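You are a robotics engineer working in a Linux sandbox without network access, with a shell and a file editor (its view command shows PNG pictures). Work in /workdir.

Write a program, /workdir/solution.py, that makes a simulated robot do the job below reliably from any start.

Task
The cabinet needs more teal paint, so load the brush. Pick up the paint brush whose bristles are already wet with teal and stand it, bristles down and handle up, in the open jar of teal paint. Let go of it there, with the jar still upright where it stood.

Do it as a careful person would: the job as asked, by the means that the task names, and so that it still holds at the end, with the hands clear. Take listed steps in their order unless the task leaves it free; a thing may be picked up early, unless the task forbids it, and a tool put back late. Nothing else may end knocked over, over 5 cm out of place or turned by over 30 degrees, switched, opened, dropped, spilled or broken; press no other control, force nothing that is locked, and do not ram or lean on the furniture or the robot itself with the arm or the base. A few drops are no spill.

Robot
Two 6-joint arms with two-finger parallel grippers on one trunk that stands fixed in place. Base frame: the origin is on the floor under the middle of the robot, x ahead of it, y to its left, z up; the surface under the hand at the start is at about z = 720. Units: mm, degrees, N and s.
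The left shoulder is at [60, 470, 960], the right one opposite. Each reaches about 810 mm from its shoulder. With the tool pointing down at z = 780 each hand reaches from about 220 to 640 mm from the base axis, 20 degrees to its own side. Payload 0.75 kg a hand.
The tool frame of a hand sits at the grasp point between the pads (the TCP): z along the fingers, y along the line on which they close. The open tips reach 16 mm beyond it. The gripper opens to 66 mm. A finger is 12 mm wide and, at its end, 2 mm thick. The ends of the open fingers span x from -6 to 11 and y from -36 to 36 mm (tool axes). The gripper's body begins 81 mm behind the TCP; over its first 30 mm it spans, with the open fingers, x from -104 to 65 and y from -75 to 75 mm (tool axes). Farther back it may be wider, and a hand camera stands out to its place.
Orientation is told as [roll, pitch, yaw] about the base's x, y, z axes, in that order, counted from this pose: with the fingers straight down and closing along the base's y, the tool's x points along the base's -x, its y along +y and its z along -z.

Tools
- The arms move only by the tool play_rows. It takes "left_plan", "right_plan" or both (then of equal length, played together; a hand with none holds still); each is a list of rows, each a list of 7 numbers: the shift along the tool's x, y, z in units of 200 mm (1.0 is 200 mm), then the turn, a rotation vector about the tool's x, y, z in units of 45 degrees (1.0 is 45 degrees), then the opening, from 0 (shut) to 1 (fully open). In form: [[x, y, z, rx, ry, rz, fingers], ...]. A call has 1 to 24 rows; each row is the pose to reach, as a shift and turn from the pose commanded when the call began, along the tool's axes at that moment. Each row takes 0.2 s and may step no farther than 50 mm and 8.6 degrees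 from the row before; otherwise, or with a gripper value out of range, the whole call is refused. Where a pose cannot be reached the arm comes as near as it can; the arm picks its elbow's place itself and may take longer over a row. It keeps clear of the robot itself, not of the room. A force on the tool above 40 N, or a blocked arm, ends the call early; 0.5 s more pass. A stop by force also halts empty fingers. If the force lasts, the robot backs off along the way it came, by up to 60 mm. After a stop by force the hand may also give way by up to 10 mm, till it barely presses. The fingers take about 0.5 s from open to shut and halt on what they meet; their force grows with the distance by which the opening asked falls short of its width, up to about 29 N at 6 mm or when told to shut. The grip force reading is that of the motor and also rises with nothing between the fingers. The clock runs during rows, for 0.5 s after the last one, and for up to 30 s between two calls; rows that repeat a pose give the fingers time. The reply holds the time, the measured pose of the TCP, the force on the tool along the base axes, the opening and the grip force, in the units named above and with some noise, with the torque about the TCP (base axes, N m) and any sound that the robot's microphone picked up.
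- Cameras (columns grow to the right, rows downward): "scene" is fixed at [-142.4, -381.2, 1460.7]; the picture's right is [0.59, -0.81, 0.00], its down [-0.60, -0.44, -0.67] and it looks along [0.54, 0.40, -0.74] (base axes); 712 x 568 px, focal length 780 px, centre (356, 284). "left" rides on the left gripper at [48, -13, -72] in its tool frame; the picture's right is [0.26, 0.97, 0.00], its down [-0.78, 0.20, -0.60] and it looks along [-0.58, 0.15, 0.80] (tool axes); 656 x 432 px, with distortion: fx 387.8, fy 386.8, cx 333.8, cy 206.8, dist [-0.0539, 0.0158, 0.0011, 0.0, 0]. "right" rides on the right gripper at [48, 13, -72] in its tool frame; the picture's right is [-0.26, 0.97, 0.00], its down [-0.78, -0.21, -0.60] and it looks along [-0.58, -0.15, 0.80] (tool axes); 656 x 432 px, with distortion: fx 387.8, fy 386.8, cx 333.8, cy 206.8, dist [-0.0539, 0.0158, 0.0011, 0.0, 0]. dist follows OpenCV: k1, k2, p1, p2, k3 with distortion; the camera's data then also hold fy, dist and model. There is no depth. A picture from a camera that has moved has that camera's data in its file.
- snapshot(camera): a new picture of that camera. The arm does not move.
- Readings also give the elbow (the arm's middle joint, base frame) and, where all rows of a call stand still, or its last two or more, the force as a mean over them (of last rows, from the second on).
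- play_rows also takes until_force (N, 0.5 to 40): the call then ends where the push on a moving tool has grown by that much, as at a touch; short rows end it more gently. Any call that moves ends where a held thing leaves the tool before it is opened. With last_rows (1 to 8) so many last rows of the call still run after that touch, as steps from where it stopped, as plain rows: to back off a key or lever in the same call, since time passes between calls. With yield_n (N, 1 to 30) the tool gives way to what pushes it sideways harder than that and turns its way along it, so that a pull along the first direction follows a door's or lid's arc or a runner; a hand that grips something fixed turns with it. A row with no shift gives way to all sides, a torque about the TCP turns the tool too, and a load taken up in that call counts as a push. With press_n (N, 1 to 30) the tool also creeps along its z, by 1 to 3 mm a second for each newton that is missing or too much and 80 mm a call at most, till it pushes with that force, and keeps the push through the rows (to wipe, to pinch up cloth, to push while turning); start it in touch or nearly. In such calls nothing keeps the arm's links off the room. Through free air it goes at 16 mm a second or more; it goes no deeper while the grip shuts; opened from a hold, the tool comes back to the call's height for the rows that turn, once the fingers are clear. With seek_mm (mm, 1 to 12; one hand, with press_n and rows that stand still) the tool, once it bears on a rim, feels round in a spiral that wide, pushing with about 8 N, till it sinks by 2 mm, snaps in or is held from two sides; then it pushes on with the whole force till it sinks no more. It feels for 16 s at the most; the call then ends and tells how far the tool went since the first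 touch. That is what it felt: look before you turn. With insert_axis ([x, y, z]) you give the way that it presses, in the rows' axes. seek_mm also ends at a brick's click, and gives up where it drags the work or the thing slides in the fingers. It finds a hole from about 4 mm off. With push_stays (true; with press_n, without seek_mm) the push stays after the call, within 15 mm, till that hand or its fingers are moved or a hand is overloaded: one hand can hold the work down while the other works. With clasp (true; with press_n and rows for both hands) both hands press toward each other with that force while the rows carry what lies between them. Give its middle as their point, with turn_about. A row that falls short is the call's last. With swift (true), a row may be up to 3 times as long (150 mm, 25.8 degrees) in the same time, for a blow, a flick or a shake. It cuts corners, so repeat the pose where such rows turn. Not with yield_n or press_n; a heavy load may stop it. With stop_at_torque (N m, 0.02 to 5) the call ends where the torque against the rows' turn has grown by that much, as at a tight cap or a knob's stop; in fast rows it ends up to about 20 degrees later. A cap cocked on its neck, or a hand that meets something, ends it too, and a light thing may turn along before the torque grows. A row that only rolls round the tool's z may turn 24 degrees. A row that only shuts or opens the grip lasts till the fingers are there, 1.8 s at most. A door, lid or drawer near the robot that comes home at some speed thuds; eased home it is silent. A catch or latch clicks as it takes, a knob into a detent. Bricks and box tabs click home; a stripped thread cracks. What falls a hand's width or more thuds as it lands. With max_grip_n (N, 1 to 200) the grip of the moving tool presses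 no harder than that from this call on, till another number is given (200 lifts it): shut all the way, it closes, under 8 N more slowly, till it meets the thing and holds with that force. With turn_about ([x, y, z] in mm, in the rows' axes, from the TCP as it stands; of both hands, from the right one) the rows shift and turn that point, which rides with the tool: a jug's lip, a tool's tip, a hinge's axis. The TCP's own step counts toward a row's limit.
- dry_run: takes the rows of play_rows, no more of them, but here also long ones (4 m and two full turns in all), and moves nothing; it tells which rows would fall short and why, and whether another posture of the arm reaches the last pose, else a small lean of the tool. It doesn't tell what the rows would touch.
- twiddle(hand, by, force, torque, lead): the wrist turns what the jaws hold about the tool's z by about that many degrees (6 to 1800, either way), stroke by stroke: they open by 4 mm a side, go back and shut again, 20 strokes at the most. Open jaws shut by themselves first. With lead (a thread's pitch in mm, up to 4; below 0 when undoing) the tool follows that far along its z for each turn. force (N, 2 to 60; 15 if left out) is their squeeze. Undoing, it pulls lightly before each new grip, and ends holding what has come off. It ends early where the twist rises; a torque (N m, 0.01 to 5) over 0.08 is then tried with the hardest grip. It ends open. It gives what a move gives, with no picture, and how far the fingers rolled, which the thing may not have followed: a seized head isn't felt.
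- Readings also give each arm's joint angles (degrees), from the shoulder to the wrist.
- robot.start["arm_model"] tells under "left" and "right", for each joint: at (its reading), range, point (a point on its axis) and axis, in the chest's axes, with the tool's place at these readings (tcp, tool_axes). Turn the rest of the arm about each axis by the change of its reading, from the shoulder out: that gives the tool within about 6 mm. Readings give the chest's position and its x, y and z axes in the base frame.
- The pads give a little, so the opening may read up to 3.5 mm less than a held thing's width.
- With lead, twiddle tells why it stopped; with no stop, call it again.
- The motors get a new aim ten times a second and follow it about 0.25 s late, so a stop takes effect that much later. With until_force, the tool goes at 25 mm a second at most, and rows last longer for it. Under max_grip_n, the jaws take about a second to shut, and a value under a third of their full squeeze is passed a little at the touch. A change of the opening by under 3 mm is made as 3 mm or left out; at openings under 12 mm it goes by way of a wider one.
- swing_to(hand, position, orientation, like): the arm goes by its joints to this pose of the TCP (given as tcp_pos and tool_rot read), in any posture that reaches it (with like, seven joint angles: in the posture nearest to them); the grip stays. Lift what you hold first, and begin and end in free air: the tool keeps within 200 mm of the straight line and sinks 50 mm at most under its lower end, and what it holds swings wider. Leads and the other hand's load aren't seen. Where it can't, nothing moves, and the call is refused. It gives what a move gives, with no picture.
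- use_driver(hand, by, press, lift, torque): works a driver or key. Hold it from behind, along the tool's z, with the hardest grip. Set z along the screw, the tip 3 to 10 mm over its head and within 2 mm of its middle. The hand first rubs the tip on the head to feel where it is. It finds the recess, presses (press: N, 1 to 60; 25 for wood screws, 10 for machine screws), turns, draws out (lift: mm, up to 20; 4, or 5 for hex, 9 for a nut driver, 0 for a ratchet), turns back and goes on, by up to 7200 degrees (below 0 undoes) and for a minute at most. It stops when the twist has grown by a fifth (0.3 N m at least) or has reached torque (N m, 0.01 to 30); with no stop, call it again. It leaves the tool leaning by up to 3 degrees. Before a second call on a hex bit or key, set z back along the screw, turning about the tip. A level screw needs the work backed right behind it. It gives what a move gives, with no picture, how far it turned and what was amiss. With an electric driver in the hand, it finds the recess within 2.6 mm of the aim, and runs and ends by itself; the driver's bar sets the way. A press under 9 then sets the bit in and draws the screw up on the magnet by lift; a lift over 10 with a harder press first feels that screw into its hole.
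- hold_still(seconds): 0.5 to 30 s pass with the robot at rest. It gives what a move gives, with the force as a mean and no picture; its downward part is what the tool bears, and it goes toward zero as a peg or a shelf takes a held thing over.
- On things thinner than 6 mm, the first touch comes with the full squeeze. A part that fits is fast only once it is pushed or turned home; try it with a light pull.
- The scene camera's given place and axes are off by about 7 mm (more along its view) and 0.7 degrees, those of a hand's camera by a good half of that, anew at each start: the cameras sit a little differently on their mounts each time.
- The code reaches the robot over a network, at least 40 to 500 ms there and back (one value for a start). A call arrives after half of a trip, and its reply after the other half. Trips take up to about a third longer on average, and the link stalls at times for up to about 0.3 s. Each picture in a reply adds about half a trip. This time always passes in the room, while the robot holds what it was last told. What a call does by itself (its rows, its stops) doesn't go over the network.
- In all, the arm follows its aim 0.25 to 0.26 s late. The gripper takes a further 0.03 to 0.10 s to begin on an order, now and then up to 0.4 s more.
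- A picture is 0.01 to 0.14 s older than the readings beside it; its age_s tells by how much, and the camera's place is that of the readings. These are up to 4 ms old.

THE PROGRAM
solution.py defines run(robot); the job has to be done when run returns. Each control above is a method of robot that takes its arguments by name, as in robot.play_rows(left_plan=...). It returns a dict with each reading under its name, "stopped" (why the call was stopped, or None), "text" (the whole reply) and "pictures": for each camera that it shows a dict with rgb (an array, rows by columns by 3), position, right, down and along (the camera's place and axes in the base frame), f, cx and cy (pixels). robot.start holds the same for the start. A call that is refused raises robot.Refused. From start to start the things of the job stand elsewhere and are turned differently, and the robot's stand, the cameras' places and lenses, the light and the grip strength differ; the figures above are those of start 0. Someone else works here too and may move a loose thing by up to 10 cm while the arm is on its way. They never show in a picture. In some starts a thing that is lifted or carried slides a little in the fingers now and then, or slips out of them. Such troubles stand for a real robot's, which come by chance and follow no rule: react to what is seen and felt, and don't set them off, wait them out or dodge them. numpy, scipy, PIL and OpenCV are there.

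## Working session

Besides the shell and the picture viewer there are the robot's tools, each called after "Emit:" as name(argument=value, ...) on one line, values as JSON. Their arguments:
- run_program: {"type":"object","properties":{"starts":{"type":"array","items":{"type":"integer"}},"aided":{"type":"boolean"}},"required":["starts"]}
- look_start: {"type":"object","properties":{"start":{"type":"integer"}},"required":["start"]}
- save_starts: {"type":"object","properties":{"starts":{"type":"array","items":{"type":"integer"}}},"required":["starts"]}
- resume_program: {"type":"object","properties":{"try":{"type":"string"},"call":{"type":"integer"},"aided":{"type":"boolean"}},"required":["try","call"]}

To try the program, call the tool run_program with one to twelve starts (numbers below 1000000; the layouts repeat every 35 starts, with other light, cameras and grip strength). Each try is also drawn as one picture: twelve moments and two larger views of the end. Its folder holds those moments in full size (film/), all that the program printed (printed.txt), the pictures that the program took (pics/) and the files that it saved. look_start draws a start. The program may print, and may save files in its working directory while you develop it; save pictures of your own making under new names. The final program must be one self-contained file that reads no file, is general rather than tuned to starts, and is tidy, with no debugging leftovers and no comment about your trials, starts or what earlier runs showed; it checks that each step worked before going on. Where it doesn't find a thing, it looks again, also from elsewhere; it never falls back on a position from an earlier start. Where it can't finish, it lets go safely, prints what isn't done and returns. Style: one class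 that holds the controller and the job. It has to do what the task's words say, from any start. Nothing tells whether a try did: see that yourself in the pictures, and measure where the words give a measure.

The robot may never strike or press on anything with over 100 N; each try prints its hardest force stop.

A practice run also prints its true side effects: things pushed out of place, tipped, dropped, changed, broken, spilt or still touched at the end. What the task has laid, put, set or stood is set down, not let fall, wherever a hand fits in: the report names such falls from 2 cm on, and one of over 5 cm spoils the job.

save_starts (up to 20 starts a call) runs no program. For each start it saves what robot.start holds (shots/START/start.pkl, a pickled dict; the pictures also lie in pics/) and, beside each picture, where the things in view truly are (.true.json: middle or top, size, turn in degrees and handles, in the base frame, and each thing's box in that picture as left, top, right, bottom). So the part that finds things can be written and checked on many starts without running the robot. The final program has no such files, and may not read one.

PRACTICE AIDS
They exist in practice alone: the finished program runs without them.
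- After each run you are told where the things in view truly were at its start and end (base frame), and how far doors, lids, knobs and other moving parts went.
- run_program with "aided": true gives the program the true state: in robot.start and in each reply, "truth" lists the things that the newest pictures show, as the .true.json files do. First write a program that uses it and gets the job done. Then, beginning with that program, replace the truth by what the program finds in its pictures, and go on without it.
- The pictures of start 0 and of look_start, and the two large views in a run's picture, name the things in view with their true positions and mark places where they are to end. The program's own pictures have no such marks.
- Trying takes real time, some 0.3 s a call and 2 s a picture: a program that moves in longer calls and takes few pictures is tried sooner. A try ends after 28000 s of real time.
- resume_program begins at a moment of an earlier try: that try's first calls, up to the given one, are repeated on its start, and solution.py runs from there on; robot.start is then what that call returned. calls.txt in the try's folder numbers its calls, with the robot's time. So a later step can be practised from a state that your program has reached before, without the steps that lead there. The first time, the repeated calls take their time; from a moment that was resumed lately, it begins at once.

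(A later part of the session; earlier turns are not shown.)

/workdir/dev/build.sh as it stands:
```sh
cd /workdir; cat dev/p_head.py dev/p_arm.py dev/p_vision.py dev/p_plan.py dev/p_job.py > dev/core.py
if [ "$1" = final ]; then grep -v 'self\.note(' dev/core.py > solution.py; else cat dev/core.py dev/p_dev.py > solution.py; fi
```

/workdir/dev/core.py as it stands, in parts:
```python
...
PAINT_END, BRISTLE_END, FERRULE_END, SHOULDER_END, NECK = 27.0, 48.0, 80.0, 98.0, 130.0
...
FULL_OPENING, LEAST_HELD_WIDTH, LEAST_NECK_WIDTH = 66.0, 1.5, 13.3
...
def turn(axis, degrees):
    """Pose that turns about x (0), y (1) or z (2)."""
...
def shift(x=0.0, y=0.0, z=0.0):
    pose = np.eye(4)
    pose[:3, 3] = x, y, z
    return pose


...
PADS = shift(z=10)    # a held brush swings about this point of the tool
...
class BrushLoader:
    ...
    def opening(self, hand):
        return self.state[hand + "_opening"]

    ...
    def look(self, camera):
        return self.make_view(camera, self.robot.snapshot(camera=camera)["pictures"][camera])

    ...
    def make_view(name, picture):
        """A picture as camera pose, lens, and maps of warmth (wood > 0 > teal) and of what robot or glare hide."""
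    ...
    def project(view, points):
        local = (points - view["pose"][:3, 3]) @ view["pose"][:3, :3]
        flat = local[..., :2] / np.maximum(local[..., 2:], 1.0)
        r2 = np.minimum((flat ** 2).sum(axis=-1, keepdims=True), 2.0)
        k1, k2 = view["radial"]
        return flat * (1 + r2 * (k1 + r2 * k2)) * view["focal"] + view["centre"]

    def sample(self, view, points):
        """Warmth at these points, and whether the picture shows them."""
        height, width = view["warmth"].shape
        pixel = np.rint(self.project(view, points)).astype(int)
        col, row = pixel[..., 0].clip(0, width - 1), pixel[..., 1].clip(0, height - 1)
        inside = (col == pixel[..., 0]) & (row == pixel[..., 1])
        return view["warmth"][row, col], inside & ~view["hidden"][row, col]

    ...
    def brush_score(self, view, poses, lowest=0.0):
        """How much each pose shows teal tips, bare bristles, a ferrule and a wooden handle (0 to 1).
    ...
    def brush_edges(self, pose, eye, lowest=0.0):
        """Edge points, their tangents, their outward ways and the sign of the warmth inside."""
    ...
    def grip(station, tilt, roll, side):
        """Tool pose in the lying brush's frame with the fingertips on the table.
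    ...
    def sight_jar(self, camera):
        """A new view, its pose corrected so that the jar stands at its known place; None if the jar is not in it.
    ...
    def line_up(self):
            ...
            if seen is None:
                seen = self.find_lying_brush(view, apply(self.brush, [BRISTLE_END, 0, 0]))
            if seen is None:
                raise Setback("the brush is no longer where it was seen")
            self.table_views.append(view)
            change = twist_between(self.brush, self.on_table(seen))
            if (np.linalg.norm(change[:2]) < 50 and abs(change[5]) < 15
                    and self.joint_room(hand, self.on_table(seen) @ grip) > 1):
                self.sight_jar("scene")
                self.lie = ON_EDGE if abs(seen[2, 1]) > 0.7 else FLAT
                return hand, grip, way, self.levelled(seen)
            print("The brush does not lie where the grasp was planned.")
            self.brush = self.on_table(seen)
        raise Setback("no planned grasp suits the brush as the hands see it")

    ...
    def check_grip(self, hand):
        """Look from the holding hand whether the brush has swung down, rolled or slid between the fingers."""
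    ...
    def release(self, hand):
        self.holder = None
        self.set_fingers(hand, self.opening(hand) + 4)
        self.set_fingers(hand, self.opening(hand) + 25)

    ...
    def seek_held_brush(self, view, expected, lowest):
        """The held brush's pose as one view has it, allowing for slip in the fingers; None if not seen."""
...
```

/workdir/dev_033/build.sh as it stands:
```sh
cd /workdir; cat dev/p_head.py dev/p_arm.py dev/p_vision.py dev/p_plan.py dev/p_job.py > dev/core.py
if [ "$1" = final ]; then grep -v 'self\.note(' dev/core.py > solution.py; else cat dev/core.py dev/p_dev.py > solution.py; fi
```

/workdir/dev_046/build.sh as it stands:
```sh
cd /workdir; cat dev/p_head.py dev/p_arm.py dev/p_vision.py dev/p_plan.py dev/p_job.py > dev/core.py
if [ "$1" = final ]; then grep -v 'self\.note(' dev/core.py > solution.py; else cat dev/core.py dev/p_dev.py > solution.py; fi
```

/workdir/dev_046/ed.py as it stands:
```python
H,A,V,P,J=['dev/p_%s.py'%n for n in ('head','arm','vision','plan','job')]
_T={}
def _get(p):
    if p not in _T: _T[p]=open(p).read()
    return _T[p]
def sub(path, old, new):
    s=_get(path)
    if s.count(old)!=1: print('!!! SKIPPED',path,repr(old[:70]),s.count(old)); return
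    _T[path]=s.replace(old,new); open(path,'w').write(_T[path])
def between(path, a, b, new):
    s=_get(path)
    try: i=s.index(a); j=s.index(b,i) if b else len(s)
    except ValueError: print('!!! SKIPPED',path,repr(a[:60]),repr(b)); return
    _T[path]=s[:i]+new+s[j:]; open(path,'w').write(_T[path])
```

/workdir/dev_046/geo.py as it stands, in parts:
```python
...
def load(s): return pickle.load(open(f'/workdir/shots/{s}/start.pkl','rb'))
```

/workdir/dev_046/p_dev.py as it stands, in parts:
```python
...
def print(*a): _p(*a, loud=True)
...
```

```bash
cd /workdir && cat > dev/t_seat2.py <<'EOF'
import pickle,json,numpy as np,cv2,sys
from PIL import Image
np.set_printoptions(precision=2,suppress=True,linewidth=200)
g={}; exec(open('dev/core.py').read(),g); B=g['BrushLoader']
st=pickle.load(open('shots/8188/start.pkl','rb'))
L=B.__new__(B); L.state=st
cam0=B.make_view('left',st['pictures']['left'])['pose']; C=np.linalg.inv(L.pose('left'))@cam0
print(C)
def pic(n):
    d=json.load(open(f'runs/049_start8188/pics/{n}.json')); d['rgb']=np.array(Image.open(f'runs/049_start8188/pics/{n}.png').convert('RGB')); return d
ims=[]
for n in ['109_left','120_left']:
  for tilt in (25,15):
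    p=pic(n); v=B.make_view('left',p); tool=v['pose']@np.linalg.inv(C)
    L.pose=lambda h: tool; L.opening=lambda h: 15.0; L.look=lambda c: v
    L.seat=np.linalg.inv(B.grip(130,tilt,0,0))
    def note(kind,v,b,c):
        print(n,tilt,c,'tool z',tool[:3,2],'axis',b[:3,0]); print(np.linalg.inv(tool)@b)
        im=p['rgb'][...,::-1].copy()
        for pose,col in ((b,(0,0,255)),(tool@np.linalg.inv(B.grip(130,tilt,0,0)),(0,160,0))):
            for u in B.project(v,L.brush_edges(pose,v['pose'][:3,3])[0]): cv2.circle(im,tuple(np.rint(u).astype(int).tolist()),1,col,-1)
        w=np.clip(128+v['warmth']*1000,0,255).astype(np.uint8); w=np.dstack([w,w,w]); w[v['hidden']]=(255,0,0)
        if tilt==25: ims.append(np.hstack([im,w]))
    L.note=note; L.check_grip('left')
cv2.imwrite('dev/o.png',np.vstack(ims))
EOF
sh dev/build.sh final && md5sum solution.py && python3 dev/t_seat2.py; grep -h SEAT runs/*/log.txt | awk '{print $4, $6}' | sort -n | head -30 | tr '\n' ';'
```

```text
df8d05ce6b8cd9e6b71bb9972a39764d  solution.py
[[  0.26  -0.78  -0.58  48.65]
 [  0.97   0.2    0.15 -13.2 ]
 [ -0.    -0.6    0.8  -71.89]
 [  0.     0.     0.     1.  ]]
109_left 25 (np.float64(0.2962363752065883), np.float64(0.2962363752065883), 15.0) tool z [ 0.24 -0.08 -0.97] axis [ 0.6  -0.21  0.77]
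[[ -0.81   0.     0.59 119.28]
 [ -0.     1.    -0.     0.  ]
 [ -0.59  -0.    -0.81  67.  ]
 [  0.     0.     0.     1.  ]]
109_left 15 (np.float64(0.2962363752065883), np.float64(0.2962363752065883), 15.0) tool z [ 0.24 -0.08 -0.97] axis [ 0.6  -0.21  0.77]
[[ -0.81   0.     0.59 119.28]
 [ -0.     1.    -0.     0.  ]
 [ -0.59  -0.    -0.81  67.  ]
 [  0.     0.     0.     1.  ]]
120_left 25 (np.float64(0.3361743353909544), np.float64(0.36298524358703627), 15.0) tool z [ 0.27 -0.1  -0.96] axis [ 0.85 -0.35  0.39]
[[   0.99    0.      0.1  -131.17]
 [  -0.      1.      0.      0.  ]
 [  -0.1    -0.      0.99    5.69]
 [   0.      0.      0.      1.  ]]
120_left 15 (np.float64(0.3339568059087602), np.float64(0.36298524358703627), 15.0) tool z [ 0.27 -0.1  -0.96] axis [ 0.85 -0.35  0.39]
[[   0.99    0.      0.1  -131.17]
 [  -0.      1.      0.      0.  ]
 [  -0.1    -0.      0.99    5.69]
 [   0.      0.      0.      1.  ]]
0.00 0.14;0.28 0.37;0.30 0.32;0.31 0.31;0.31 0.32;0.31 0.32;0.31 0.32;0.31 0.33;0.31 0.33;0.32 0.32;0.32 0.33;0.32 0.33;0.32 0.36;0.32 0.36;0.32 0.36;0.32 0.36;0.32 0.38;0.33 0.33;0.33 0.33;0.33 0.33;0.33 0.33;0.33 0.33;0.33 0.33;0.33 0.33;0.33 0.34;0.33 0.34;0.33 0.35;0.33 0.36;0.34 0.34;0.34 0.34;
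```

View /workdir/dev/o.png

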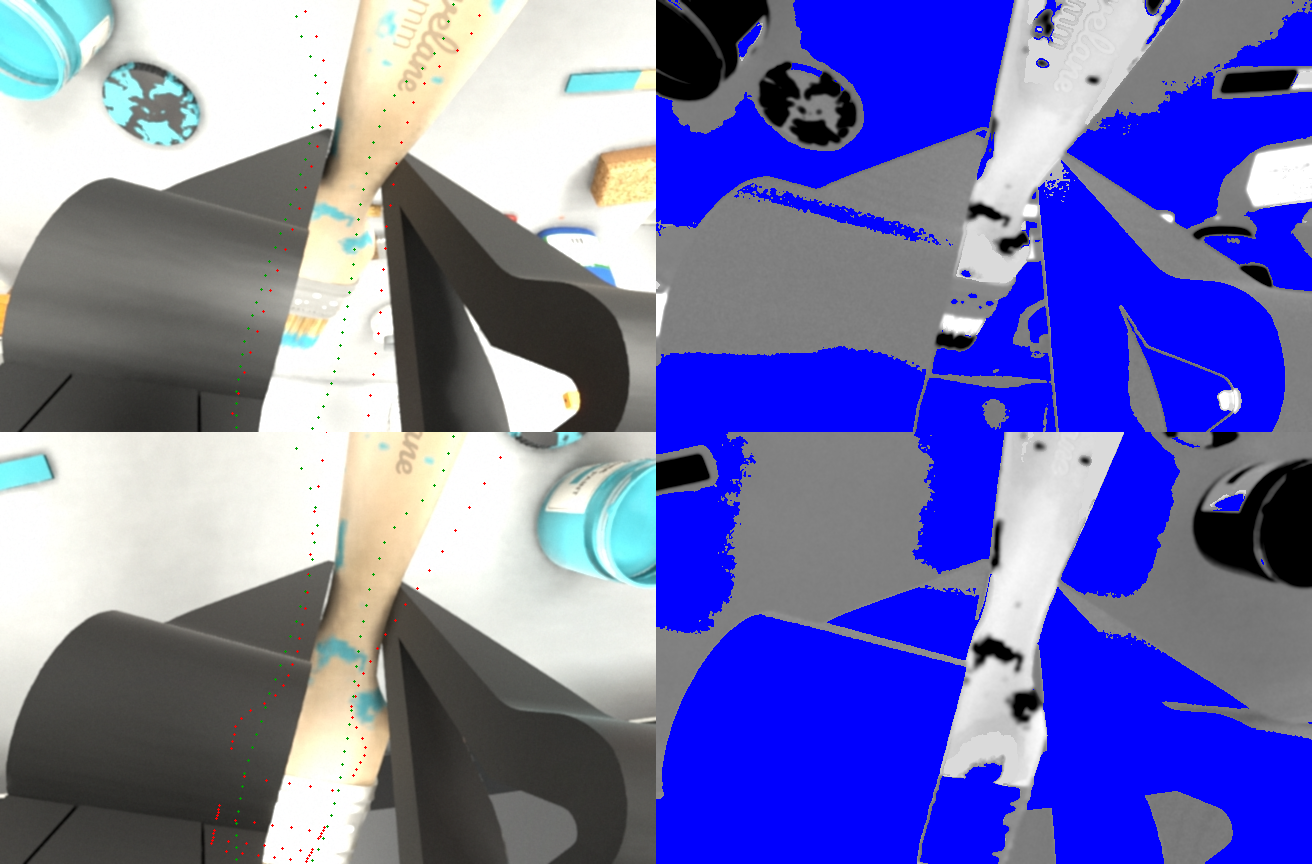

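```bash
cd /workdir && sed -i 's/B.grip(130,tilt,0,0)/B.grip(130,tilt,0,180)/g' dev/t_seat2.py && python3 dev/t_seat2.py
```

```text
[[  0.26  -0.78  -0.58  48.65]
 [  0.97   0.2    0.15 -13.2 ]
 [ -0.    -0.6    0.8  -71.89]
 [  0.     0.     0.     1.  ]]
109_left 25 (np.float64(0.1521810445426662), np.float64(0.2962363752065883), 15.0) tool z [ 0.24 -0.08 -0.97] axis [ 0.6  -0.21  0.77]
[[ -0.81   0.     0.59 119.28]
 [ -0.     1.    -0.     0.  ]
 [ -0.59  -0.    -0.81  67.  ]
 [  0.     0.     0.     1.  ]]
The brush has turned in the fingers.
109_left 15 (np.float64(0.1521810445426662), np.float64(0.2962363752065883), 15.0) tool z [ 0.24 -0.08 -0.97] axis [ 0.6  -0.21  0.77]
[[ -0.81   0.     0.59 119.28]
 [ -0.     1.    -0.     0.  ]
 [ -0.59  -0.    -0.81  67.  ]
 [  0.     0.     0.     1.  ]]
The brush has turned in the fingers.
120_left 25 (np.float64(0.19608693803909025), np.float64(0.324423565407482), 15.0) tool z [ 0.27 -0.1  -0.96] axis [-0.61  0.24  0.76]
[[ -0.41   0.     0.91  67.91]
 [  0.     1.     0.     4.  ]
 [ -0.91  -0.    -0.41 133.02]
 [  0.     0.     0.     1.  ]]
120_left 15 (np.float64(0.36298524358703627), np.float64(0.36298524358703627), 15.0) tool z [ 0.27 -0.1  -0.96] axis [ 0.85 -0.35  0.39]
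[[   0.99    0.      0.1  -131.17]
 [  -0.      1.      0.      0.  ]
 [  -0.1    -0.      0.99    5.69]
 [   0.      0.      0.      1.  ]]
```

View /workdir/dev/o.png

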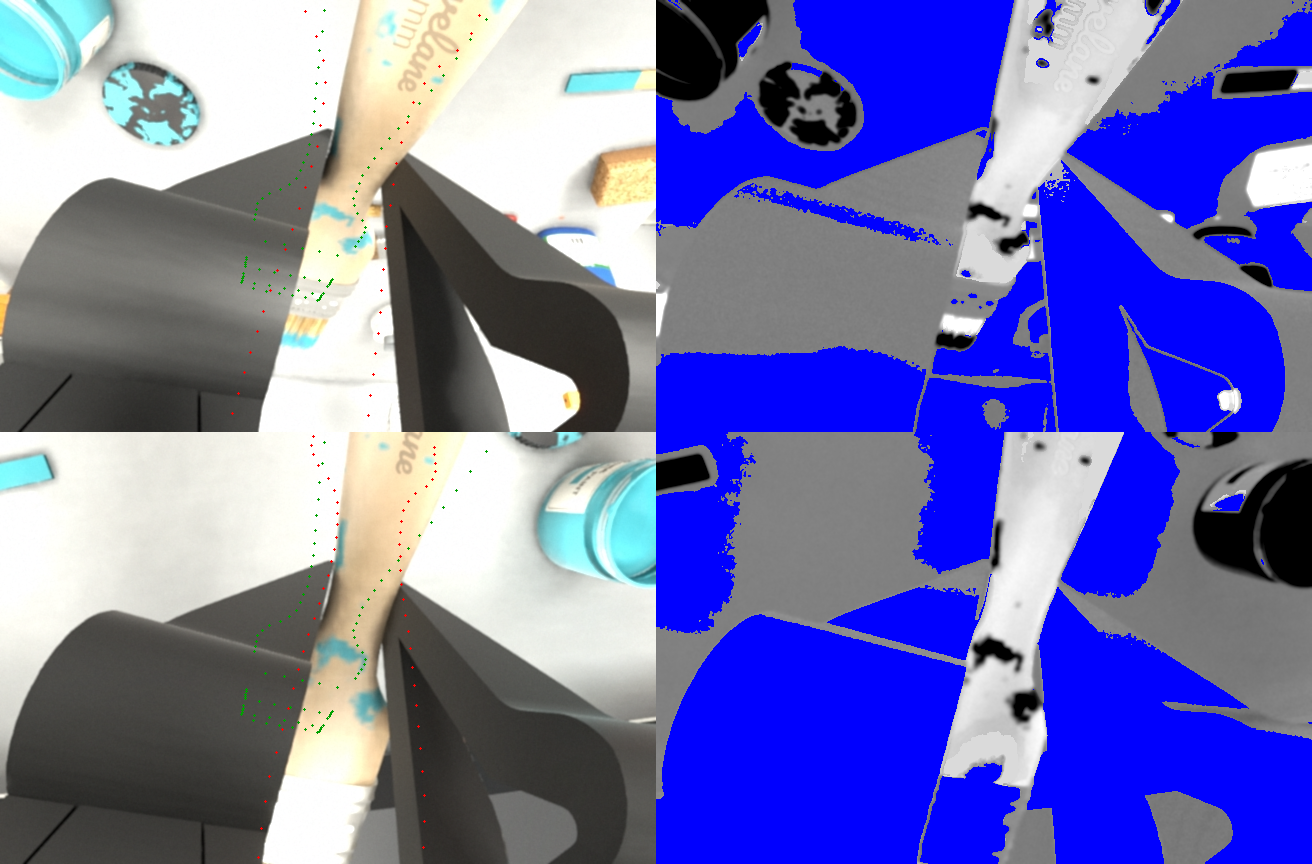

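```bash
cd /workdir && cat > dev/mk_seats.py <<'EOF'
import pickle,glob,re,numpy as np,os
g={}; exec(open('dev/core.py').read(),g); B=g['BrushLoader']
out=[]
for f in sorted(glob.glob('runs/*/log.txt')):
    d=os.path.dirname(f); txt=open(f).read().split('\n')
    if not any(' SEAT ' in l for l in txt) or not os.path.exists(d+'/plays.pkl') or not os.path.exists(d+'/log.pkl'): continue
    pics,log=pickle.load(open(d+'/log.pkl','rb')); P,arms=pickle.load(open(d+'/plays.pkl','rb'))
    seats=[l for l in log if l[0]=='seat']; k=0; plan=None; fresh=False
    for l in txt:
        m=re.search(r'PLAN (\w+) station (\S+) tilt (\S+) roll (\S+) side (\d)',l)
        if m: plan=m.groups(); fresh=True
        if ' SEAT ' in l and k<len(seats):
            t=float(l.split()[0]); cam,p=pics[seats[k][1]]; k+=1
            st=[a for h,tw,b,a,ho in P if a['time']<=t+1e-6]
            if not st or plan is None: continue
            out.append(dict(run=d,t=t,hand=cam,pic=p,state=st[-1],plan=plan,fresh=fresh,line=l)); fresh=False
pickle.dump(out,open('dev/seats.pkl','wb')); print(len(out))
from collections import Counter
print(Counter((o['plan'][2],o['plan'][4],o['fresh']) for o in out))
for o in out:
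    w=o['line'].split()
    if float(w[3])<0.3 or float(w[5])>1.15*float(w[3]): print(o['run'],o['plan'],o['line'])
EOF
python3 dev/mk_seats.py; grep -l "has turned in the fingers" runs/*/printed.txt; grep -H "SEAT slight 0.00" runs/*/log.txt
```

```text
58
Counter({('20', '0', True): 18, ('15', '1', True): 11, ('10', '1', True): 10, ('15', '0', True): 7, ('10', '0', True): 4, ('20', '1', True): 3, ('25', '1', True): 3, ('25', '0', True): 2})
runs/033_start1446 ('right', '131', '15', '-0', '1') 34.7 SEAT slight 0.73 best 0.86 change 17.1 centre [ 353.6 -135.4  965.3] axis [97. 24. -6.]
runs/035_start14 ('left', '135', '10', '-8', '0') 30.9 SEAT slight 0.32 best 0.38 change 15.7 centre [485.3 103.8 983.7] axis [-96.  27.   8.]
runs/049_start8188/printed.txt
runs/023_start28/log.txt:55.5 SEAT slight 0.00 best 0.14 change 0.0 centre [457.9 135.6 847.8] axis [-15. -10.  98.]
```

```bash
cd /workdir && ls runs/020_start28 runs/023_start28 runs/032_start28; grep -n -B6 -A3 SEAT runs/023_start28/log.txt | cut -c1-200 | head -40; grep -n -B3 -A3 SEAT runs/032_start28/log.txt | cut -c1-200 | head -40; python3 -c "
import pickle
s,r=pickle.load(open('runs/020_start28/own.pkl','rb')); print(s['left_opening'], s['left_tcp_pos'], s['left_tool_rot'])"
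```

```text
runs/020_start28:
calls.txt
film
film.png
own.pkl
pics
printed.txt
solution.py

runs/023_start28:
calls.txt
film
film.png
log.pkl
log.txt
pics
plays.pkl
printed.txt
solution.py

runs/032_start28:
calls.txt
film
film.png
log.pkl
log.txt
pics
plays.pkl
printed.txt
solution.py
1-    TRUE  [538.0, 152.0, 727.0] yaw -135.0 tilt 180 z [719.0, 734.0] tip along 337.4 across 114.6 jar [461.0, -87.0, 764.0]
2-    jar scene#0 0.05 [490.7 -29.9 709.2]
3-    TRUE  [538.0, 152.0, 727.0] yaw -135.0 tilt 180 z [719.0, 734.0] tip along 337.4 across 114.6 jar [461.0, -87.0, 764.0]
4:55.5 SEAT slight 0.00 best 0.14 change 0.0 centre [457.9 135.6 847.8] axis [-15. -10.  98.]
5-Setback: the brush slipped out of the fingers.
6-  70.3 mv l n22 to [ 310.  423. 1080.] err [-0.3 -3.4  3.8] 1.4d F [0.4, 0.2, -9.9] op 66.0  
7-    TRUE  [538.0, 152.0, 727.0] yaw -135.0 tilt 180 z [719.0, 734.0] tip along 337.4 across 114.6 jar [461.0, -87.0, 764.0]
--
79-  137.8 mv l n0 to [552. 167. 751.] err [ 0.1 -0.6 -5.1] 0.2d F [18.8, -7.9, -0.4] op 45.0  
80-139.4 SHUT opening 16.2 want 15.2 grip 27.9 tcp [551.7 166.  746.1] F [2.3, -0.8, 0.6]
81-  143.3 mv l n16 to [510. 195. 985.] err [0.  1.3 3.8] 0.4d F [-4.3, 2.8, -10.7] op 16.2  
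82-    TRUE  [498.0, 180.0, 970.0] yaw -134.0 tilt 180 z [963.0, 977.0] tip along 331.8 across 158.9 jar [461.0, -87.0, 764.0]
83-    jarrefit scene#15 47.00 [469.  -89.9 731.1]
84-    TRUE  [498.0, 180.0, 971.0] yaw -134.0 tilt 180 z [963.0, 978.0] tip along 331.8 across 158.9 jar [461.0, -87.0, 764.0]
85:143.3 SEAT slight 0.36 best 0.36 change 16.2 centre [497.6 180.9 978.3] axis [63. 77.  7.]
86-  150.1 mv l n24 to [468. -90. 982.] err [-2.7 -1.1  0.1] 0.4d F [-14.4, 15.6, 1.6] op 16.2  
87-  153.5 mv r n13 to [ 346. -304.  955.] err [-0.9  2.5 -4.8] 1.2d F [1.6, -0.2, 7.6] op 66.0  
88-    TRUE  [453.0, -113.0, 953.0] yaw 65.0 tilt 102 z [838.0, 1068.0] tip along 50.6 across 3.7 jar [461.0, -87.0, 764.0]
8-    jar scene#1 0.82 
9-    jarfit scene#1 70.00 [469.1 -89.7 731.3]
10-    TRUE  [414.0, 204.0, 966.0] yaw -147.0 tilt 54 z [869.0, 1063.0] tip along 52.1 across 269.7 jar [461.0, -87.0, 764.0]
11:61.6 SEAT slight 0.28 best 0.37 change 15.3 centre [406.7 200.4 980.7] axis [47. 39. 79.]
12-  67.2 mv l n18 to [467. -90. 982.] err [-2.9 -0.8  4.3] 0.5d F [-9.2, 19.7, 1.0] op 15.3  
13-  71.9 mv r n20 to [ 553. -322.  955.] err [-0.  -0.3 -7.4] 0.7d F [5.3, -0.2, 6.1] op 66.0  
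14-    TRUE  [464.0, -119.0, 971.0] yaw -28.0 tilt 138 z [888.0, 1055.0] tip along 67.0 across 26.8 jar [461.0, -87.0, 764.0]
--
33-    TRUE  [464.0, -120.0, 971.0] yaw -28.0 tilt 138 z [888.0, 1054.0] tip along 66.6 across 27.7 jar [461.0, -87.0, 764.0]
34-    jarrefit scene#6 72.00 [469.  -89.8 731.3]
35-    TRUE  [464.0, -120.0, 971.0] yaw -28.0 tilt 138 z [888.0, 1054.0] tip along 66.6 across 27.7 jar [461.0, -87.0, 764.0]
36:86.2 SEAT slight 0.38 best 0.38 change 15.3 centre [473.8 -99.1 963.4] axis [-59.  35.  73.]
37-  93.5 mv l n26 to [441. 163. 985.] err [-0.2  2.6  5. ] 0.3d F [15.6, -10.7, -0.3] op 15.2  
38-  97.7 mv l n18 to [422. 217. 752.] err [2.6 0.5 0.7] 0.9d F [3.7, -2.5, 4.9] op 14.7  
39-  98.5 mv l n1 to [422. 217. 752.] err [-1.5  0.3 -1.5] 0.3d F [5.4, -2.9, 2.5] op 14.7  
--
80-    TRUE  [422.0, 176.0, 973.0] yaw -85.0 tilt 3 z [963.0, 983.0] jar [461.0, -87.0, 764.0]
81-    jarrefit scene#13 73.00 [469.1 -89.7 731.2]
82-    TRUE  [422.0, 176.0, 973.0] yaw -85.0 tilt 3 z [964.0, 983.0] jar [461.0, -87.0, 764.0]
83:140.5 SEAT slight 0.36 best 0.38 change 16.2 centre [414.6 230.7 992.1] axis [ 16. -98.  15.]
84-  147.4 mv l n24 to [467. -90. 982.] err [-0.2 -1.9 -5.9] 0.8d F [-10.5, 20.1, 2.1] op 16.1  
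85-  152.0 mv r n20 to [ 553. -322.  955.] err [-0.2  0.3 -1.8] 0.2d F [0.9, -0.3, 5.2] op 66.0  
86-    TRUE  [462.0, -115.0, 963.0] yaw 89.0 tilt 86 z [847.0, 1079.0] tip along 20.0 across 1.5 jar [461.0, -87.0, 764.0]
12.0 [449.3, 129.8, 980.8] [0.5, 20.0, 31.6]
```

```bash
cd /workdir && cp dev/core.py dev/core_c.py && python3 - <<'EOF'
exec(open('dev/ed.py').read())
between(J,'    def check_grip(self, hand):','    def release(self, hand):','''    def check_grip(self, hand):
        """Look from the holding hand whether the brush has swung down, rolled or slid between the fingers.

        It counts as being elsewhere only if the picture shows its teal tips there.
        """
        view, tool = self.look(hand), self.pose(hand)
        roll = turn(0, 90 if self.opening(hand) < LEAST_NECK_WIDTH else 0)
        swings = np.array([PADS @ turn(1, swing) for swing in range(0, 360, 6)])
        swings = swings[(tool @ swings)[:, 2, 0] > (tool @ self.seat)[2, 0] - 0.2]
        slides = [shift(-station, 0, sag) @ roll for station in range(110, 211, 10) for sag in range(-24, 25, 6)]
        seats = (swings[:, None] @ np.array(slides)).reshape(-1, 4, 4)
        in_place = np.linalg.norm(seats[:, :3, 3] - self.seat[:3, 3], axis=1) < 40
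        scores = np.zeros(len(seats))
        for camera_error in range(-9, 10, 3):
            poses = tool @ shift(y=camera_error) @ seats
            warmth, seen = self.sample(view, (poses @ shift(x=PAINT_END / 2))[:, :3, 3])
            likely = in_place | (seen & (warmth < -0.08))
            scores[likely] = np.maximum(scores[likely], self.brush_score(view, poses[likely]))
        as_before = scores[in_place & (np.abs(seats[:, :3, 1] @ self.seat[:3, 1]) > 0.7)].max(initial=0)
        self.note("seat", view, tool @ seats[scores.argmax()], (as_before, scores.max(), self.opening(hand)))
        if scores.max() > max(0.2, 1.7 * as_before):
            print("The brush has turned in the fingers.")
            self.seat = seats[scores.argmax()]
        self.in_hand = self.seat

''')
EOF
cat dev/p_head.py dev/p_arm.py dev/p_vision.py dev/p_plan.py dev/p_job.py > dev/core.py
cat > dev/t_seat3.py <<'EOF'
import pickle,json,numpy as np,cv2,sys,io,contextlib,time
from PIL import Image
from multiprocessing import Pool
np.set_printoptions(precision=2,suppress=True,linewidth=200)
def load(f):
    g={}; exec(open(f).read(),g); return g
G={'old':load('dev/core_c.py'),'new':load('dev/core.py')}
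def check(which,pic,tool,opening,seat):
    B=G[which]['BrushLoader']; L=B.__new__(B); v=B.make_view('left',pic); L.pose=lambda h: tool; L.opening=lambda h: opening; L.look=lambda c: v
    L.seat=seat; res=[]; L.note=lambda k,v,b,c: res.extend([c[0],c[1],np.linalg.inv(tool)@b])
    with contextlib.redirect_stdout(io.StringIO()): L.check_grip('left')
    return res+[L.seat is not seat]
B=G['new']['BrushLoader']
def tool_of(state,h):
    L=B.__new__(B); L.state=state; return L.pose(h)
def one(a):
    o,gain,dy=a
    tool=tool_of(o['state'],o['hand']); p=dict(o['pic']); p['rgb']=np.clip(p['rgb']*gain,0,255).astype(np.uint8); p['position']=np.array(p['position'])+dy*tool[:3,1]
    seat=np.linalg.inv(B.grip(130,float(o['plan'][2]),0,180*int(o['plan'][4])))
    return [check(w,p,tool,o['state'][o['hand']+'_opening'],seat) for w in ('old','new')]
if __name__=='__main__':
    st=pickle.load(open('shots/8188/start.pkl','rb')); C=np.linalg.inv(tool_of(st,'left'))@B.make_view('left',st['pictures']['left'])['pose']
    def pic(n):
        d=json.load(open(f'runs/049_start8188/pics/{n}.json')); d['rgb']=np.array(Image.open(f'runs/049_start8188/pics/{n}.png').convert('RGB')); return d
    cases=[]
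    for n in ('109_left','120_left'):
        p=pic(n); cases.append((n,p,B.make_view('left',p)['pose']@np.linalg.inv(C),15.0,np.linalg.inv(B.grip(130,20,0,180))))
    s,r=pickle.load(open('runs/020_start28/own.pkl','rb')); cases.append(('hang',r['pictures']['left'],tool_of(s,'left'),12.0,np.linalg.inv(B.grip(130,20,0,0))))
    pics,log=pickle.load(open('runs/032_start28/log.pkl','rb')); P,_=pickle.load(open('runs/032_start28/plays.pkl','rb'))
    se=[l for l in log if l[0]=='seat']; cases.append(('swung54',pics[se[0][1]][1],tool_of(P[0][2],'left'),15.3,np.linalg.inv(B.grip(130,20,0,0))))
    ims=[]
    for n,p,tool,op,seat in cases:
        for w in ('old','new'):
            t=time.time(); a,b,s,turned=check(w,p,tool,op,seat); print(n,w,round(a,2),round(b,2),turned,'axis',s[:3,0],'tip',s[:3,3],'was',seat[:3,0],seat[:3,3],round(time.time()-t,2))
        im=p['rgb'][...,::-1].copy(); v=B.make_view('left',p); L=B.__new__(B)
        for u in B.project(v,L.brush_edges(tool@s,v['pose'][:3,3])[0]): cv2.circle(im,tuple(np.rint(u).astype(int).tolist()),1,(0,0,255),-1)
        ims.append(im)
    cv2.imwrite('dev/o.png',np.vstack([np.hstack(ims[:2]),np.hstack(ims[2:])]))
    S=pickle.load(open('dev/seats.pkl','rb'))
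    with Pool(4) as pool:
        for gain,dy in ((1,0),(1.35,0),(1,5),(1,-5),(1.35,5),(1.35,-5),(0.7,4)):
            R=pool.map(one,[(o,gain,dy) for o in S])
            print(gain,dy,*[f"{w}: false {sum(r[i][3] for r in R)} worst ratio {max(r[i][1]/max(r[i][0],1e-3) for r in R):.2f} least {min(r[i][0] for r in R):.2f} |" for i,w in enumerate(('old','new'))])
EOF
nproc; time python3 dev/t_seat3.py
```

```text
2
109_left old 0.15 0.3 True axis [-0.81 -0.   -0.59] tip [119.28   0.    67.  ] was [ 0.94  0.   -0.34] [-120.1    -0.     56.27] 0.21
109_left new 0.18 0.18 False axis [ 0.98 -0.   -0.21] tip [-144.23    0.     52.92] was [ 0.94  0.   -0.34] [-120.1    -0.     56.27] 0.1
120_left old 0.27 0.34 False axis [-0.74 -0.   -0.67] tip [ 92.59   4.   101.45] was [ 0.94  0.   -0.34] [-120.1    -0.     56.27] 0.13
120_left new 0.27 0.27 False axis [ 0.98  0.   -0.21] tip [-130.9     0.     19.42] was [ 0.94  0.   -0.34] [-120.1    -0.     56.27] 0.1
hang old 0.0 0.34 True axis [ 0.5   0.   -0.87] tip [-100.59   -0.    148.22] was [-0.94  0.   -0.34] [125.1    0.    56.27] 0.23
hang new 0.0 0.18 False axis [-0.81 -0.   -0.59] tip [119.28  -0.    67.  ] was [-0.94  0.   -0.34] [125.1    0.    56.27] 0.11
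swung54 old 0.28 0.37 False axis [-0.31 -0.   -0.95] tip [ 57.29   4.   128.08] was [-0.94  0.   -0.34] [125.1    0.    56.27] 0.22
swung54 new 0.28 0.28 False axis [-0.74  0.   -0.67] tip [104.64  -0.    88.07] was [-0.94  0.   -0.34] [125.1    0.    56.27] 0.12
1 0 old: false 1 worst ratio 385.70 least 0.00 | new: false 1 worst ratio 386.40 least 0.00 |
1.35 0 old: false 1 worst ratio 373.59 least 0.00 | new: false 1 worst ratio 373.59 least 0.00 |
1 5 old: false 1 worst ratio 384.34 least 0.00 | new: false 1 worst ratio 386.87 least 0.00 |
1 -5 old: false 1 worst ratio 382.09 least 0.00 | new: false 1 worst ratio 384.34 least 0.00 |
1.35 5 old: false 2 worst ratio 369.23 least 0.00 | new: false 1 worst ratio 370.37 least 0.00 |
1.35 -5 old: false 1 worst ratio 370.37 least 0.00 | new: false 1 worst ratio 375.99 least 0.00 |
0.7 4 old: false 1 worst ratio 373.89 least 0.00 | new: false 1 worst ratio 371.28 least 0.00 |
real	1m1.295s
user	1m50.384s
sys	0m7.405s
```

View /workdir/dev/o.png

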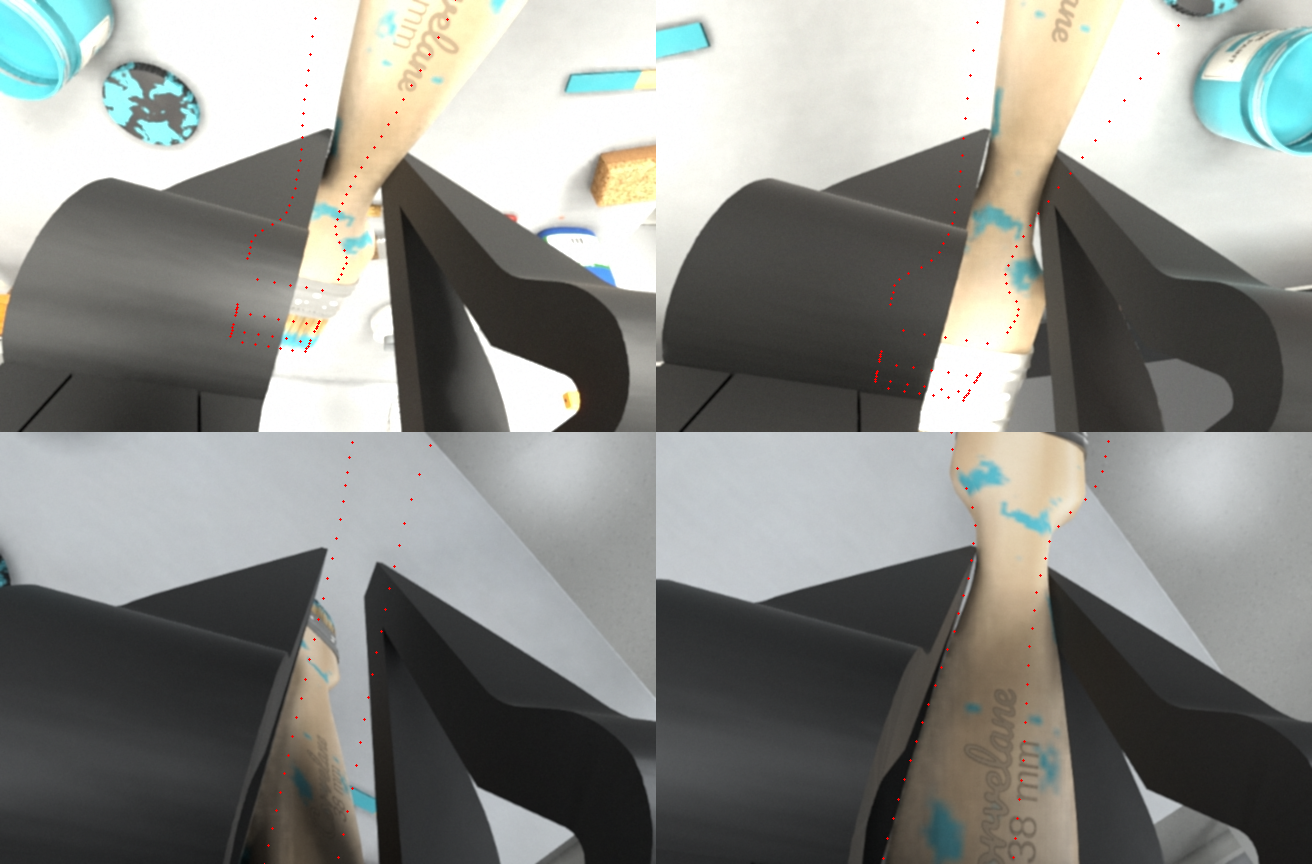

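```bash
cd /workdir && python3 - <<'EOF'
exec(open('dev/ed.py').read())
between(J,'    def check_grip(self, hand):','        as_before = scores[','''    def check_grip(self, hand):
        """Look from the holding hand whether the brush has swung down, rolled or slid between the fingers.

        The handle alone does not tell where it points, so a new seat needs the tips within the picture.
        """
        view, tool = self.look(hand), self.pose(hand)
        roll = turn(0, 90 if self.opening(hand) < LEAST_NECK_WIDTH else 0)
        swings = np.array([PADS @ turn(1, swing) for swing in range(0, 360, 6)])
        swings = swings[(tool @ swings)[:, 2, 0] > (tool @ self.seat)[2, 0] - 0.2]
        slides = [shift(-station, 0, sag) @ roll for station in range(110, 211, 10) for sag in range(-24, 25, 6)]
        seats = (swings[:, None] @ np.array(slides)).reshape(-1, 4, 4)
        in_place = np.linalg.norm(seats[:, :3, 3] - self.seat[:3, 3], axis=1) < 40
        tip_rows = self.project(view, (tool @ seats)[:, :3, 3])[:, 1]
        scores = np.max([self.brush_score(view, tool @ shift(y=aside) @ seats) for aside in range(-9, 10, 3)], axis=0)
        scores *= in_place | ((tip_rows > 0) & (tip_rows < len(view["warmth"])))
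''')
EOF
cat dev/p_head.py dev/p_arm.py dev/p_vision.py dev/p_plan.py dev/p_job.py > dev/core.py
python3 - <<'EOF'
s=open('/workdir/dev/t_seat3.py').read()
s=s.replace("S=pickle.load(open('dev/seats.pkl','rb'))","S=[o for o in pickle.load(open('dev/seats.pkl','rb')) if o['state'][o['hand']+'_opening']>13.3]").replace('Pool(4)','Pool(2)')
open('/workdir/dev/t_seat3.py','w').write(s)
EOF
time python3 dev/t_seat3.py
```

```text
109_left old 0.15 0.3 True axis [-0.81 -0.   -0.59] tip [119.28   0.    67.  ] was [ 0.94  0.   -0.34] [-120.1    -0.     56.27] 0.16
109_left new 0.18 0.24 False axis [ 0.21  0.   -0.98] tip [ -9.79   0.   171.49] was [ 0.94  0.   -0.34] [-120.1    -0.     56.27] 0.25
120_left old 0.27 0.34 False axis [-0.74 -0.   -0.67] tip [ 92.59   4.   101.45] was [ 0.94  0.   -0.34] [-120.1    -0.     56.27] 0.11
120_left new 0.27 0.33 False axis [ 0.98  0.   -0.21] tip [-168.78    0.     33.61] was [ 0.94  0.   -0.34] [-120.1    -0.     56.27] 0.18
hang old 0.0 0.34 True axis [ 0.5   0.   -0.87] tip [-100.59   -0.    148.22] was [-0.94  0.   -0.34] [125.1    0.    56.27] 0.15
hang new 0.0 0.4 True axis [ 0.41  0.   -0.91] tip [-66.67  -0.   100.73] was [-0.94  0.   -0.34] [125.1    0.    56.27] 0.25
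swung54 old 0.28 0.37 False axis [-0.31 -0.   -0.95] tip [ 57.29   4.   128.08] was [-0.94  0.   -0.34] [125.1    0.    56.27] 0.15
swung54 new 0.28 0.28 False axis [-0.74  0.   -0.67] tip [104.64  -0.    88.07] was [-0.94  0.   -0.34] [125.1    0.    56.27] 0.26
1 0 old: false 0 worst ratio 1.17 least 0.32 | new: false 0 worst ratio 1.36 least 0.34 |
1.35 0 old: false 0 worst ratio 1.50 least 0.27 | new: false 0 worst ratio 1.44 least 0.29 |
1 5 old: false 0 worst ratio 1.68 least 0.29 | new: false 0 worst ratio 1.50 least 0.33 |
1 -5 old: false 0 worst ratio 1.48 least 0.26 | new: false 0 worst ratio 1.19 least 0.33 |
1.35 5 old: false 1 worst ratio 1.98 least 0.28 | new: false 0 worst ratio 1.42 least 0.27 |
1.35 -5 old: false 0 worst ratio 1.45 least 0.22 | new: false 0 worst ratio 1.57 least 0.29 |
0.7 4 old: false 0 worst ratio 1.46 least 0.20 | new: false 0 worst ratio 1.20 least 0.19 |
real	1m40.559s
user	2m53.119s
sys	0m7.468s
```

View /workdir/dev/o.png

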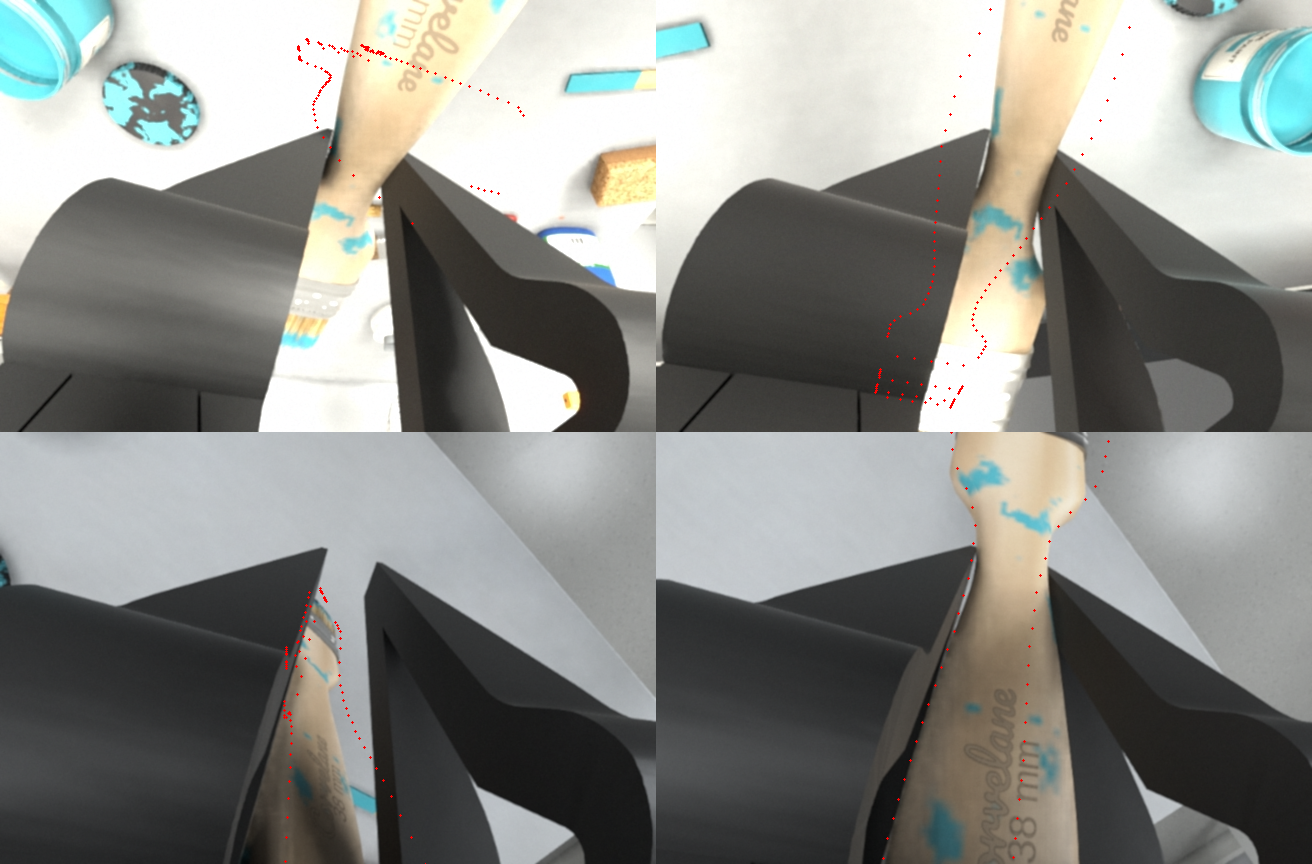

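```bash
cd /workdir && python3 - <<'EOF'
exec(open('dev/ed.py').read())
between(J,'    def check_grip(self, hand):','    def release(self, hand):','''    def check_grip(self, hand, scene):
        """Look from the holding hand whether the brush has swung down, rolled or slid between the fingers.

        The handle alone does not tell where the brush points, so a new seat needs the tips within the picture,
        and the scene's view must not show the brush where it was.
        """
        view, tool = self.look(hand), self.pose(hand)

        def score(seats, asides):
            return np.max([self.brush_score(view, tool @ shift(y=aside) @ seats) for aside in asides], axis=0)

        roll = turn(0, 90 if self.opening(hand) < LEAST_NECK_WIDTH else 0)
        swings = np.array([PADS @ turn(1, swing) for swing in range(0, 360, 6)])
        swings = swings[(tool @ swings)[:, 2, 0] > (tool @ self.seat)[2, 0] - 0.2]
        slides = [shift(-station, 0, sag) @ roll for station in range(110, 211, 10) for sag in range(-24, 25, 6)]
        seats = (swings[:, None] @ np.array(slides)).reshape(-1, 4, 4)
        in_place = np.linalg.norm(seats[:, :3, 3] - self.seat[:3, 3], axis=1) < 40
        tip_rows = self.project(view, (tool @ seats)[:, :3, 3])[:, 1]
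        scores = score(seats, (-4, 0, 4)) * (in_place | ((tip_rows > 0) & (tip_rows < len(view["warmth"]))))
        unrolled = np.abs(seats[:, :3, 1] @ self.seat[:3, 1]) > 0.7
        as_before = score(seats[in_place & unrolled], range(-10, 11, 2)).max(initial=0)
        self.note("seat", view, tool @ seats[scores.argmax()], (as_before, scores.max(), self.opening(hand)))
        if scores.max() > max(0.2, 1.7 * as_before):
            if not (scene and unrolled.any() and self.seek_held_brush(scene, tool @ self.seat, 0.0) is not None):
                print("The brush has turned in the fingers.")
                self.seat = seats[scores.argmax()]
        self.in_hand = self.seat

''')
sub(J,'''        self.sight_jar("scene")
        self.check_grip(hand)
''','''        self.check_grip(hand, self.sight_jar("scene"))
''')
EOF
cat dev/p_head.py dev/p_arm.py dev/p_vision.py dev/p_plan.py dev/p_job.py > dev/core.py
python3 - <<'EOF'
s=open('/workdir/dev/t_seat3.py').read()
s=s.replace("L.check_grip('left')","L.check_grip('left') if which=='old' else L.check_grip('left',None)")
open('/workdir/dev/t_seat3.py','w').write(s)
EOF
time python3 dev/t_seat3.py
cat > dev/t_seat4.py <<'EOF'
import sys; sys.path.insert(0,'dev')
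from t_seat3 import *
g=G['new']
def seek(pic,expected):
    L=B.__new__(B); res=[]; L.note=lambda k,v,b,c: res.append(round(c,2))
    p=L.seek_held_brush(B.make_view('scene',pic),expected,0.0)
    return p is not None,res,None if p is None else g['twist_between'](expected@g['shift'](x=130),p@g['shift'](x=130)).round()
st=pickle.load(open('shots/8188/start.pkl','rb')); C=np.linalg.inv(tool_of(st,'left'))@B.make_view('left',st['pictures']['left'])['pose']
def pic(n):
    d=json.load(open(f'runs/049_start8188/pics/{n}.json')); d['rgb']=np.array(Image.open(f'runs/049_start8188/pics/{n}.png').convert('RGB')); return d
tool=B.make_view('left',pic('109_left'))['pose']@np.linalg.inv(C)
print('8188',seek(pic('108_scene'),tool@np.linalg.inv(B.grip(130,20,0,180))))
s,r=pickle.load(open('runs/020_start28/own.pkl','rb')); print(list(s['pictures']),list(r['pictures']))
if 'scene' in s['pictures']: print('hang',seek(s['pictures']['scene'],tool_of(s,'left')@np.linalg.inv(B.grip(130,20,0,0))))
pics,log=pickle.load(open('runs/032_start28/log.pkl','rb')); P,_=pickle.load(open('runs/032_start28/plays.pkl','rb'))
se=[l for l in log if l[0]=='seat']; print('swung54',seek(pics[se[0][1]-1][1],tool_of(P[0][2],'left')@np.linalg.inv(B.grip(130,20,0,0))))
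EOF
python3 dev/t_seat4.py
```

```text
109_left old 0.15 0.3 True axis [-0.81 -0.   -0.59] tip [119.28   0.    67.  ] was [ 0.94  0.   -0.34] [-120.1    -0.     56.27] 0.16
109_left new 0.19 0.19 False axis [ 0.1   0.   -0.99] tip [  2.96   0.   211.41] was [ 0.94  0.   -0.34] [-120.1    -0.     56.27] 0.18
120_left old 0.27 0.34 False axis [-0.74 -0.   -0.67] tip [ 92.59   4.   101.45] was [ 0.94  0.   -0.34] [-120.1    -0.     56.27] 0.15
120_left new 0.3 0.28 False axis [ 0.98  0.   -0.21] tip [-112.59   -0.      9.39] was [ 0.94  0.   -0.34] [-120.1    -0.     56.27] 0.17
hang old 0.0 0.34 True axis [ 0.5   0.   -0.87] tip [-100.59   -0.    148.22] was [-0.94  0.   -0.34] [125.1    0.    56.27] 0.21
hang new 0.0 0.34 True axis [ 0.5   0.   -0.87] tip [-100.59   -0.    148.22] was [-0.94  0.   -0.34] [125.1    0.    56.27] 0.21
swung54 old 0.28 0.37 False axis [-0.31 -0.   -0.95] tip [ 57.29   4.   128.08] was [-0.94  0.   -0.34] [125.1    0.    56.27] 0.21
swung54 new 0.28 0.28 False axis [-0.74  0.   -0.67] tip [104.64  -0.    88.07] was [-0.94  0.   -0.34] [125.1    0.    56.27] 0.25
1 0 old: false 0 worst ratio 1.17 least 0.32 | new: false 0 worst ratio 1.08 least 0.33 |
1.35 0 old: false 0 worst ratio 1.50 least 0.27 | new: false 0 worst ratio 1.37 least 0.29 |
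1 5 old: false 0 worst ratio 1.68 least 0.29 | new: false 0 worst ratio 1.13 least 0.33 |
1 -5 old: false 0 worst ratio 1.48 least 0.26 | new: false 0 worst ratio 1.47 least 0.34 |
1.35 5 old: false 1 worst ratio 1.98 least 0.28 | new: false 0 worst ratio 1.28 least 0.28 |
1.35 -5 old: false 0 worst ratio 1.45 least 0.22 | new: false 0 worst ratio 1.44 least 0.29 |
0.7 4 old: false 0 worst ratio 1.46 least 0.20 | new: false 0 worst ratio 1.14 least 0.20 |
8188 (True, [0.74, 77], array([  1., -11.,   4.,   1.,   5.,   1.]))
[] ['left']
swung54 (True, [0.36, 25], array([ -6.,  -9.,  14.,  -3., -32.,   2.]))
real	1m19.804s
user	2m21.235s
sys	0m6.835s
```

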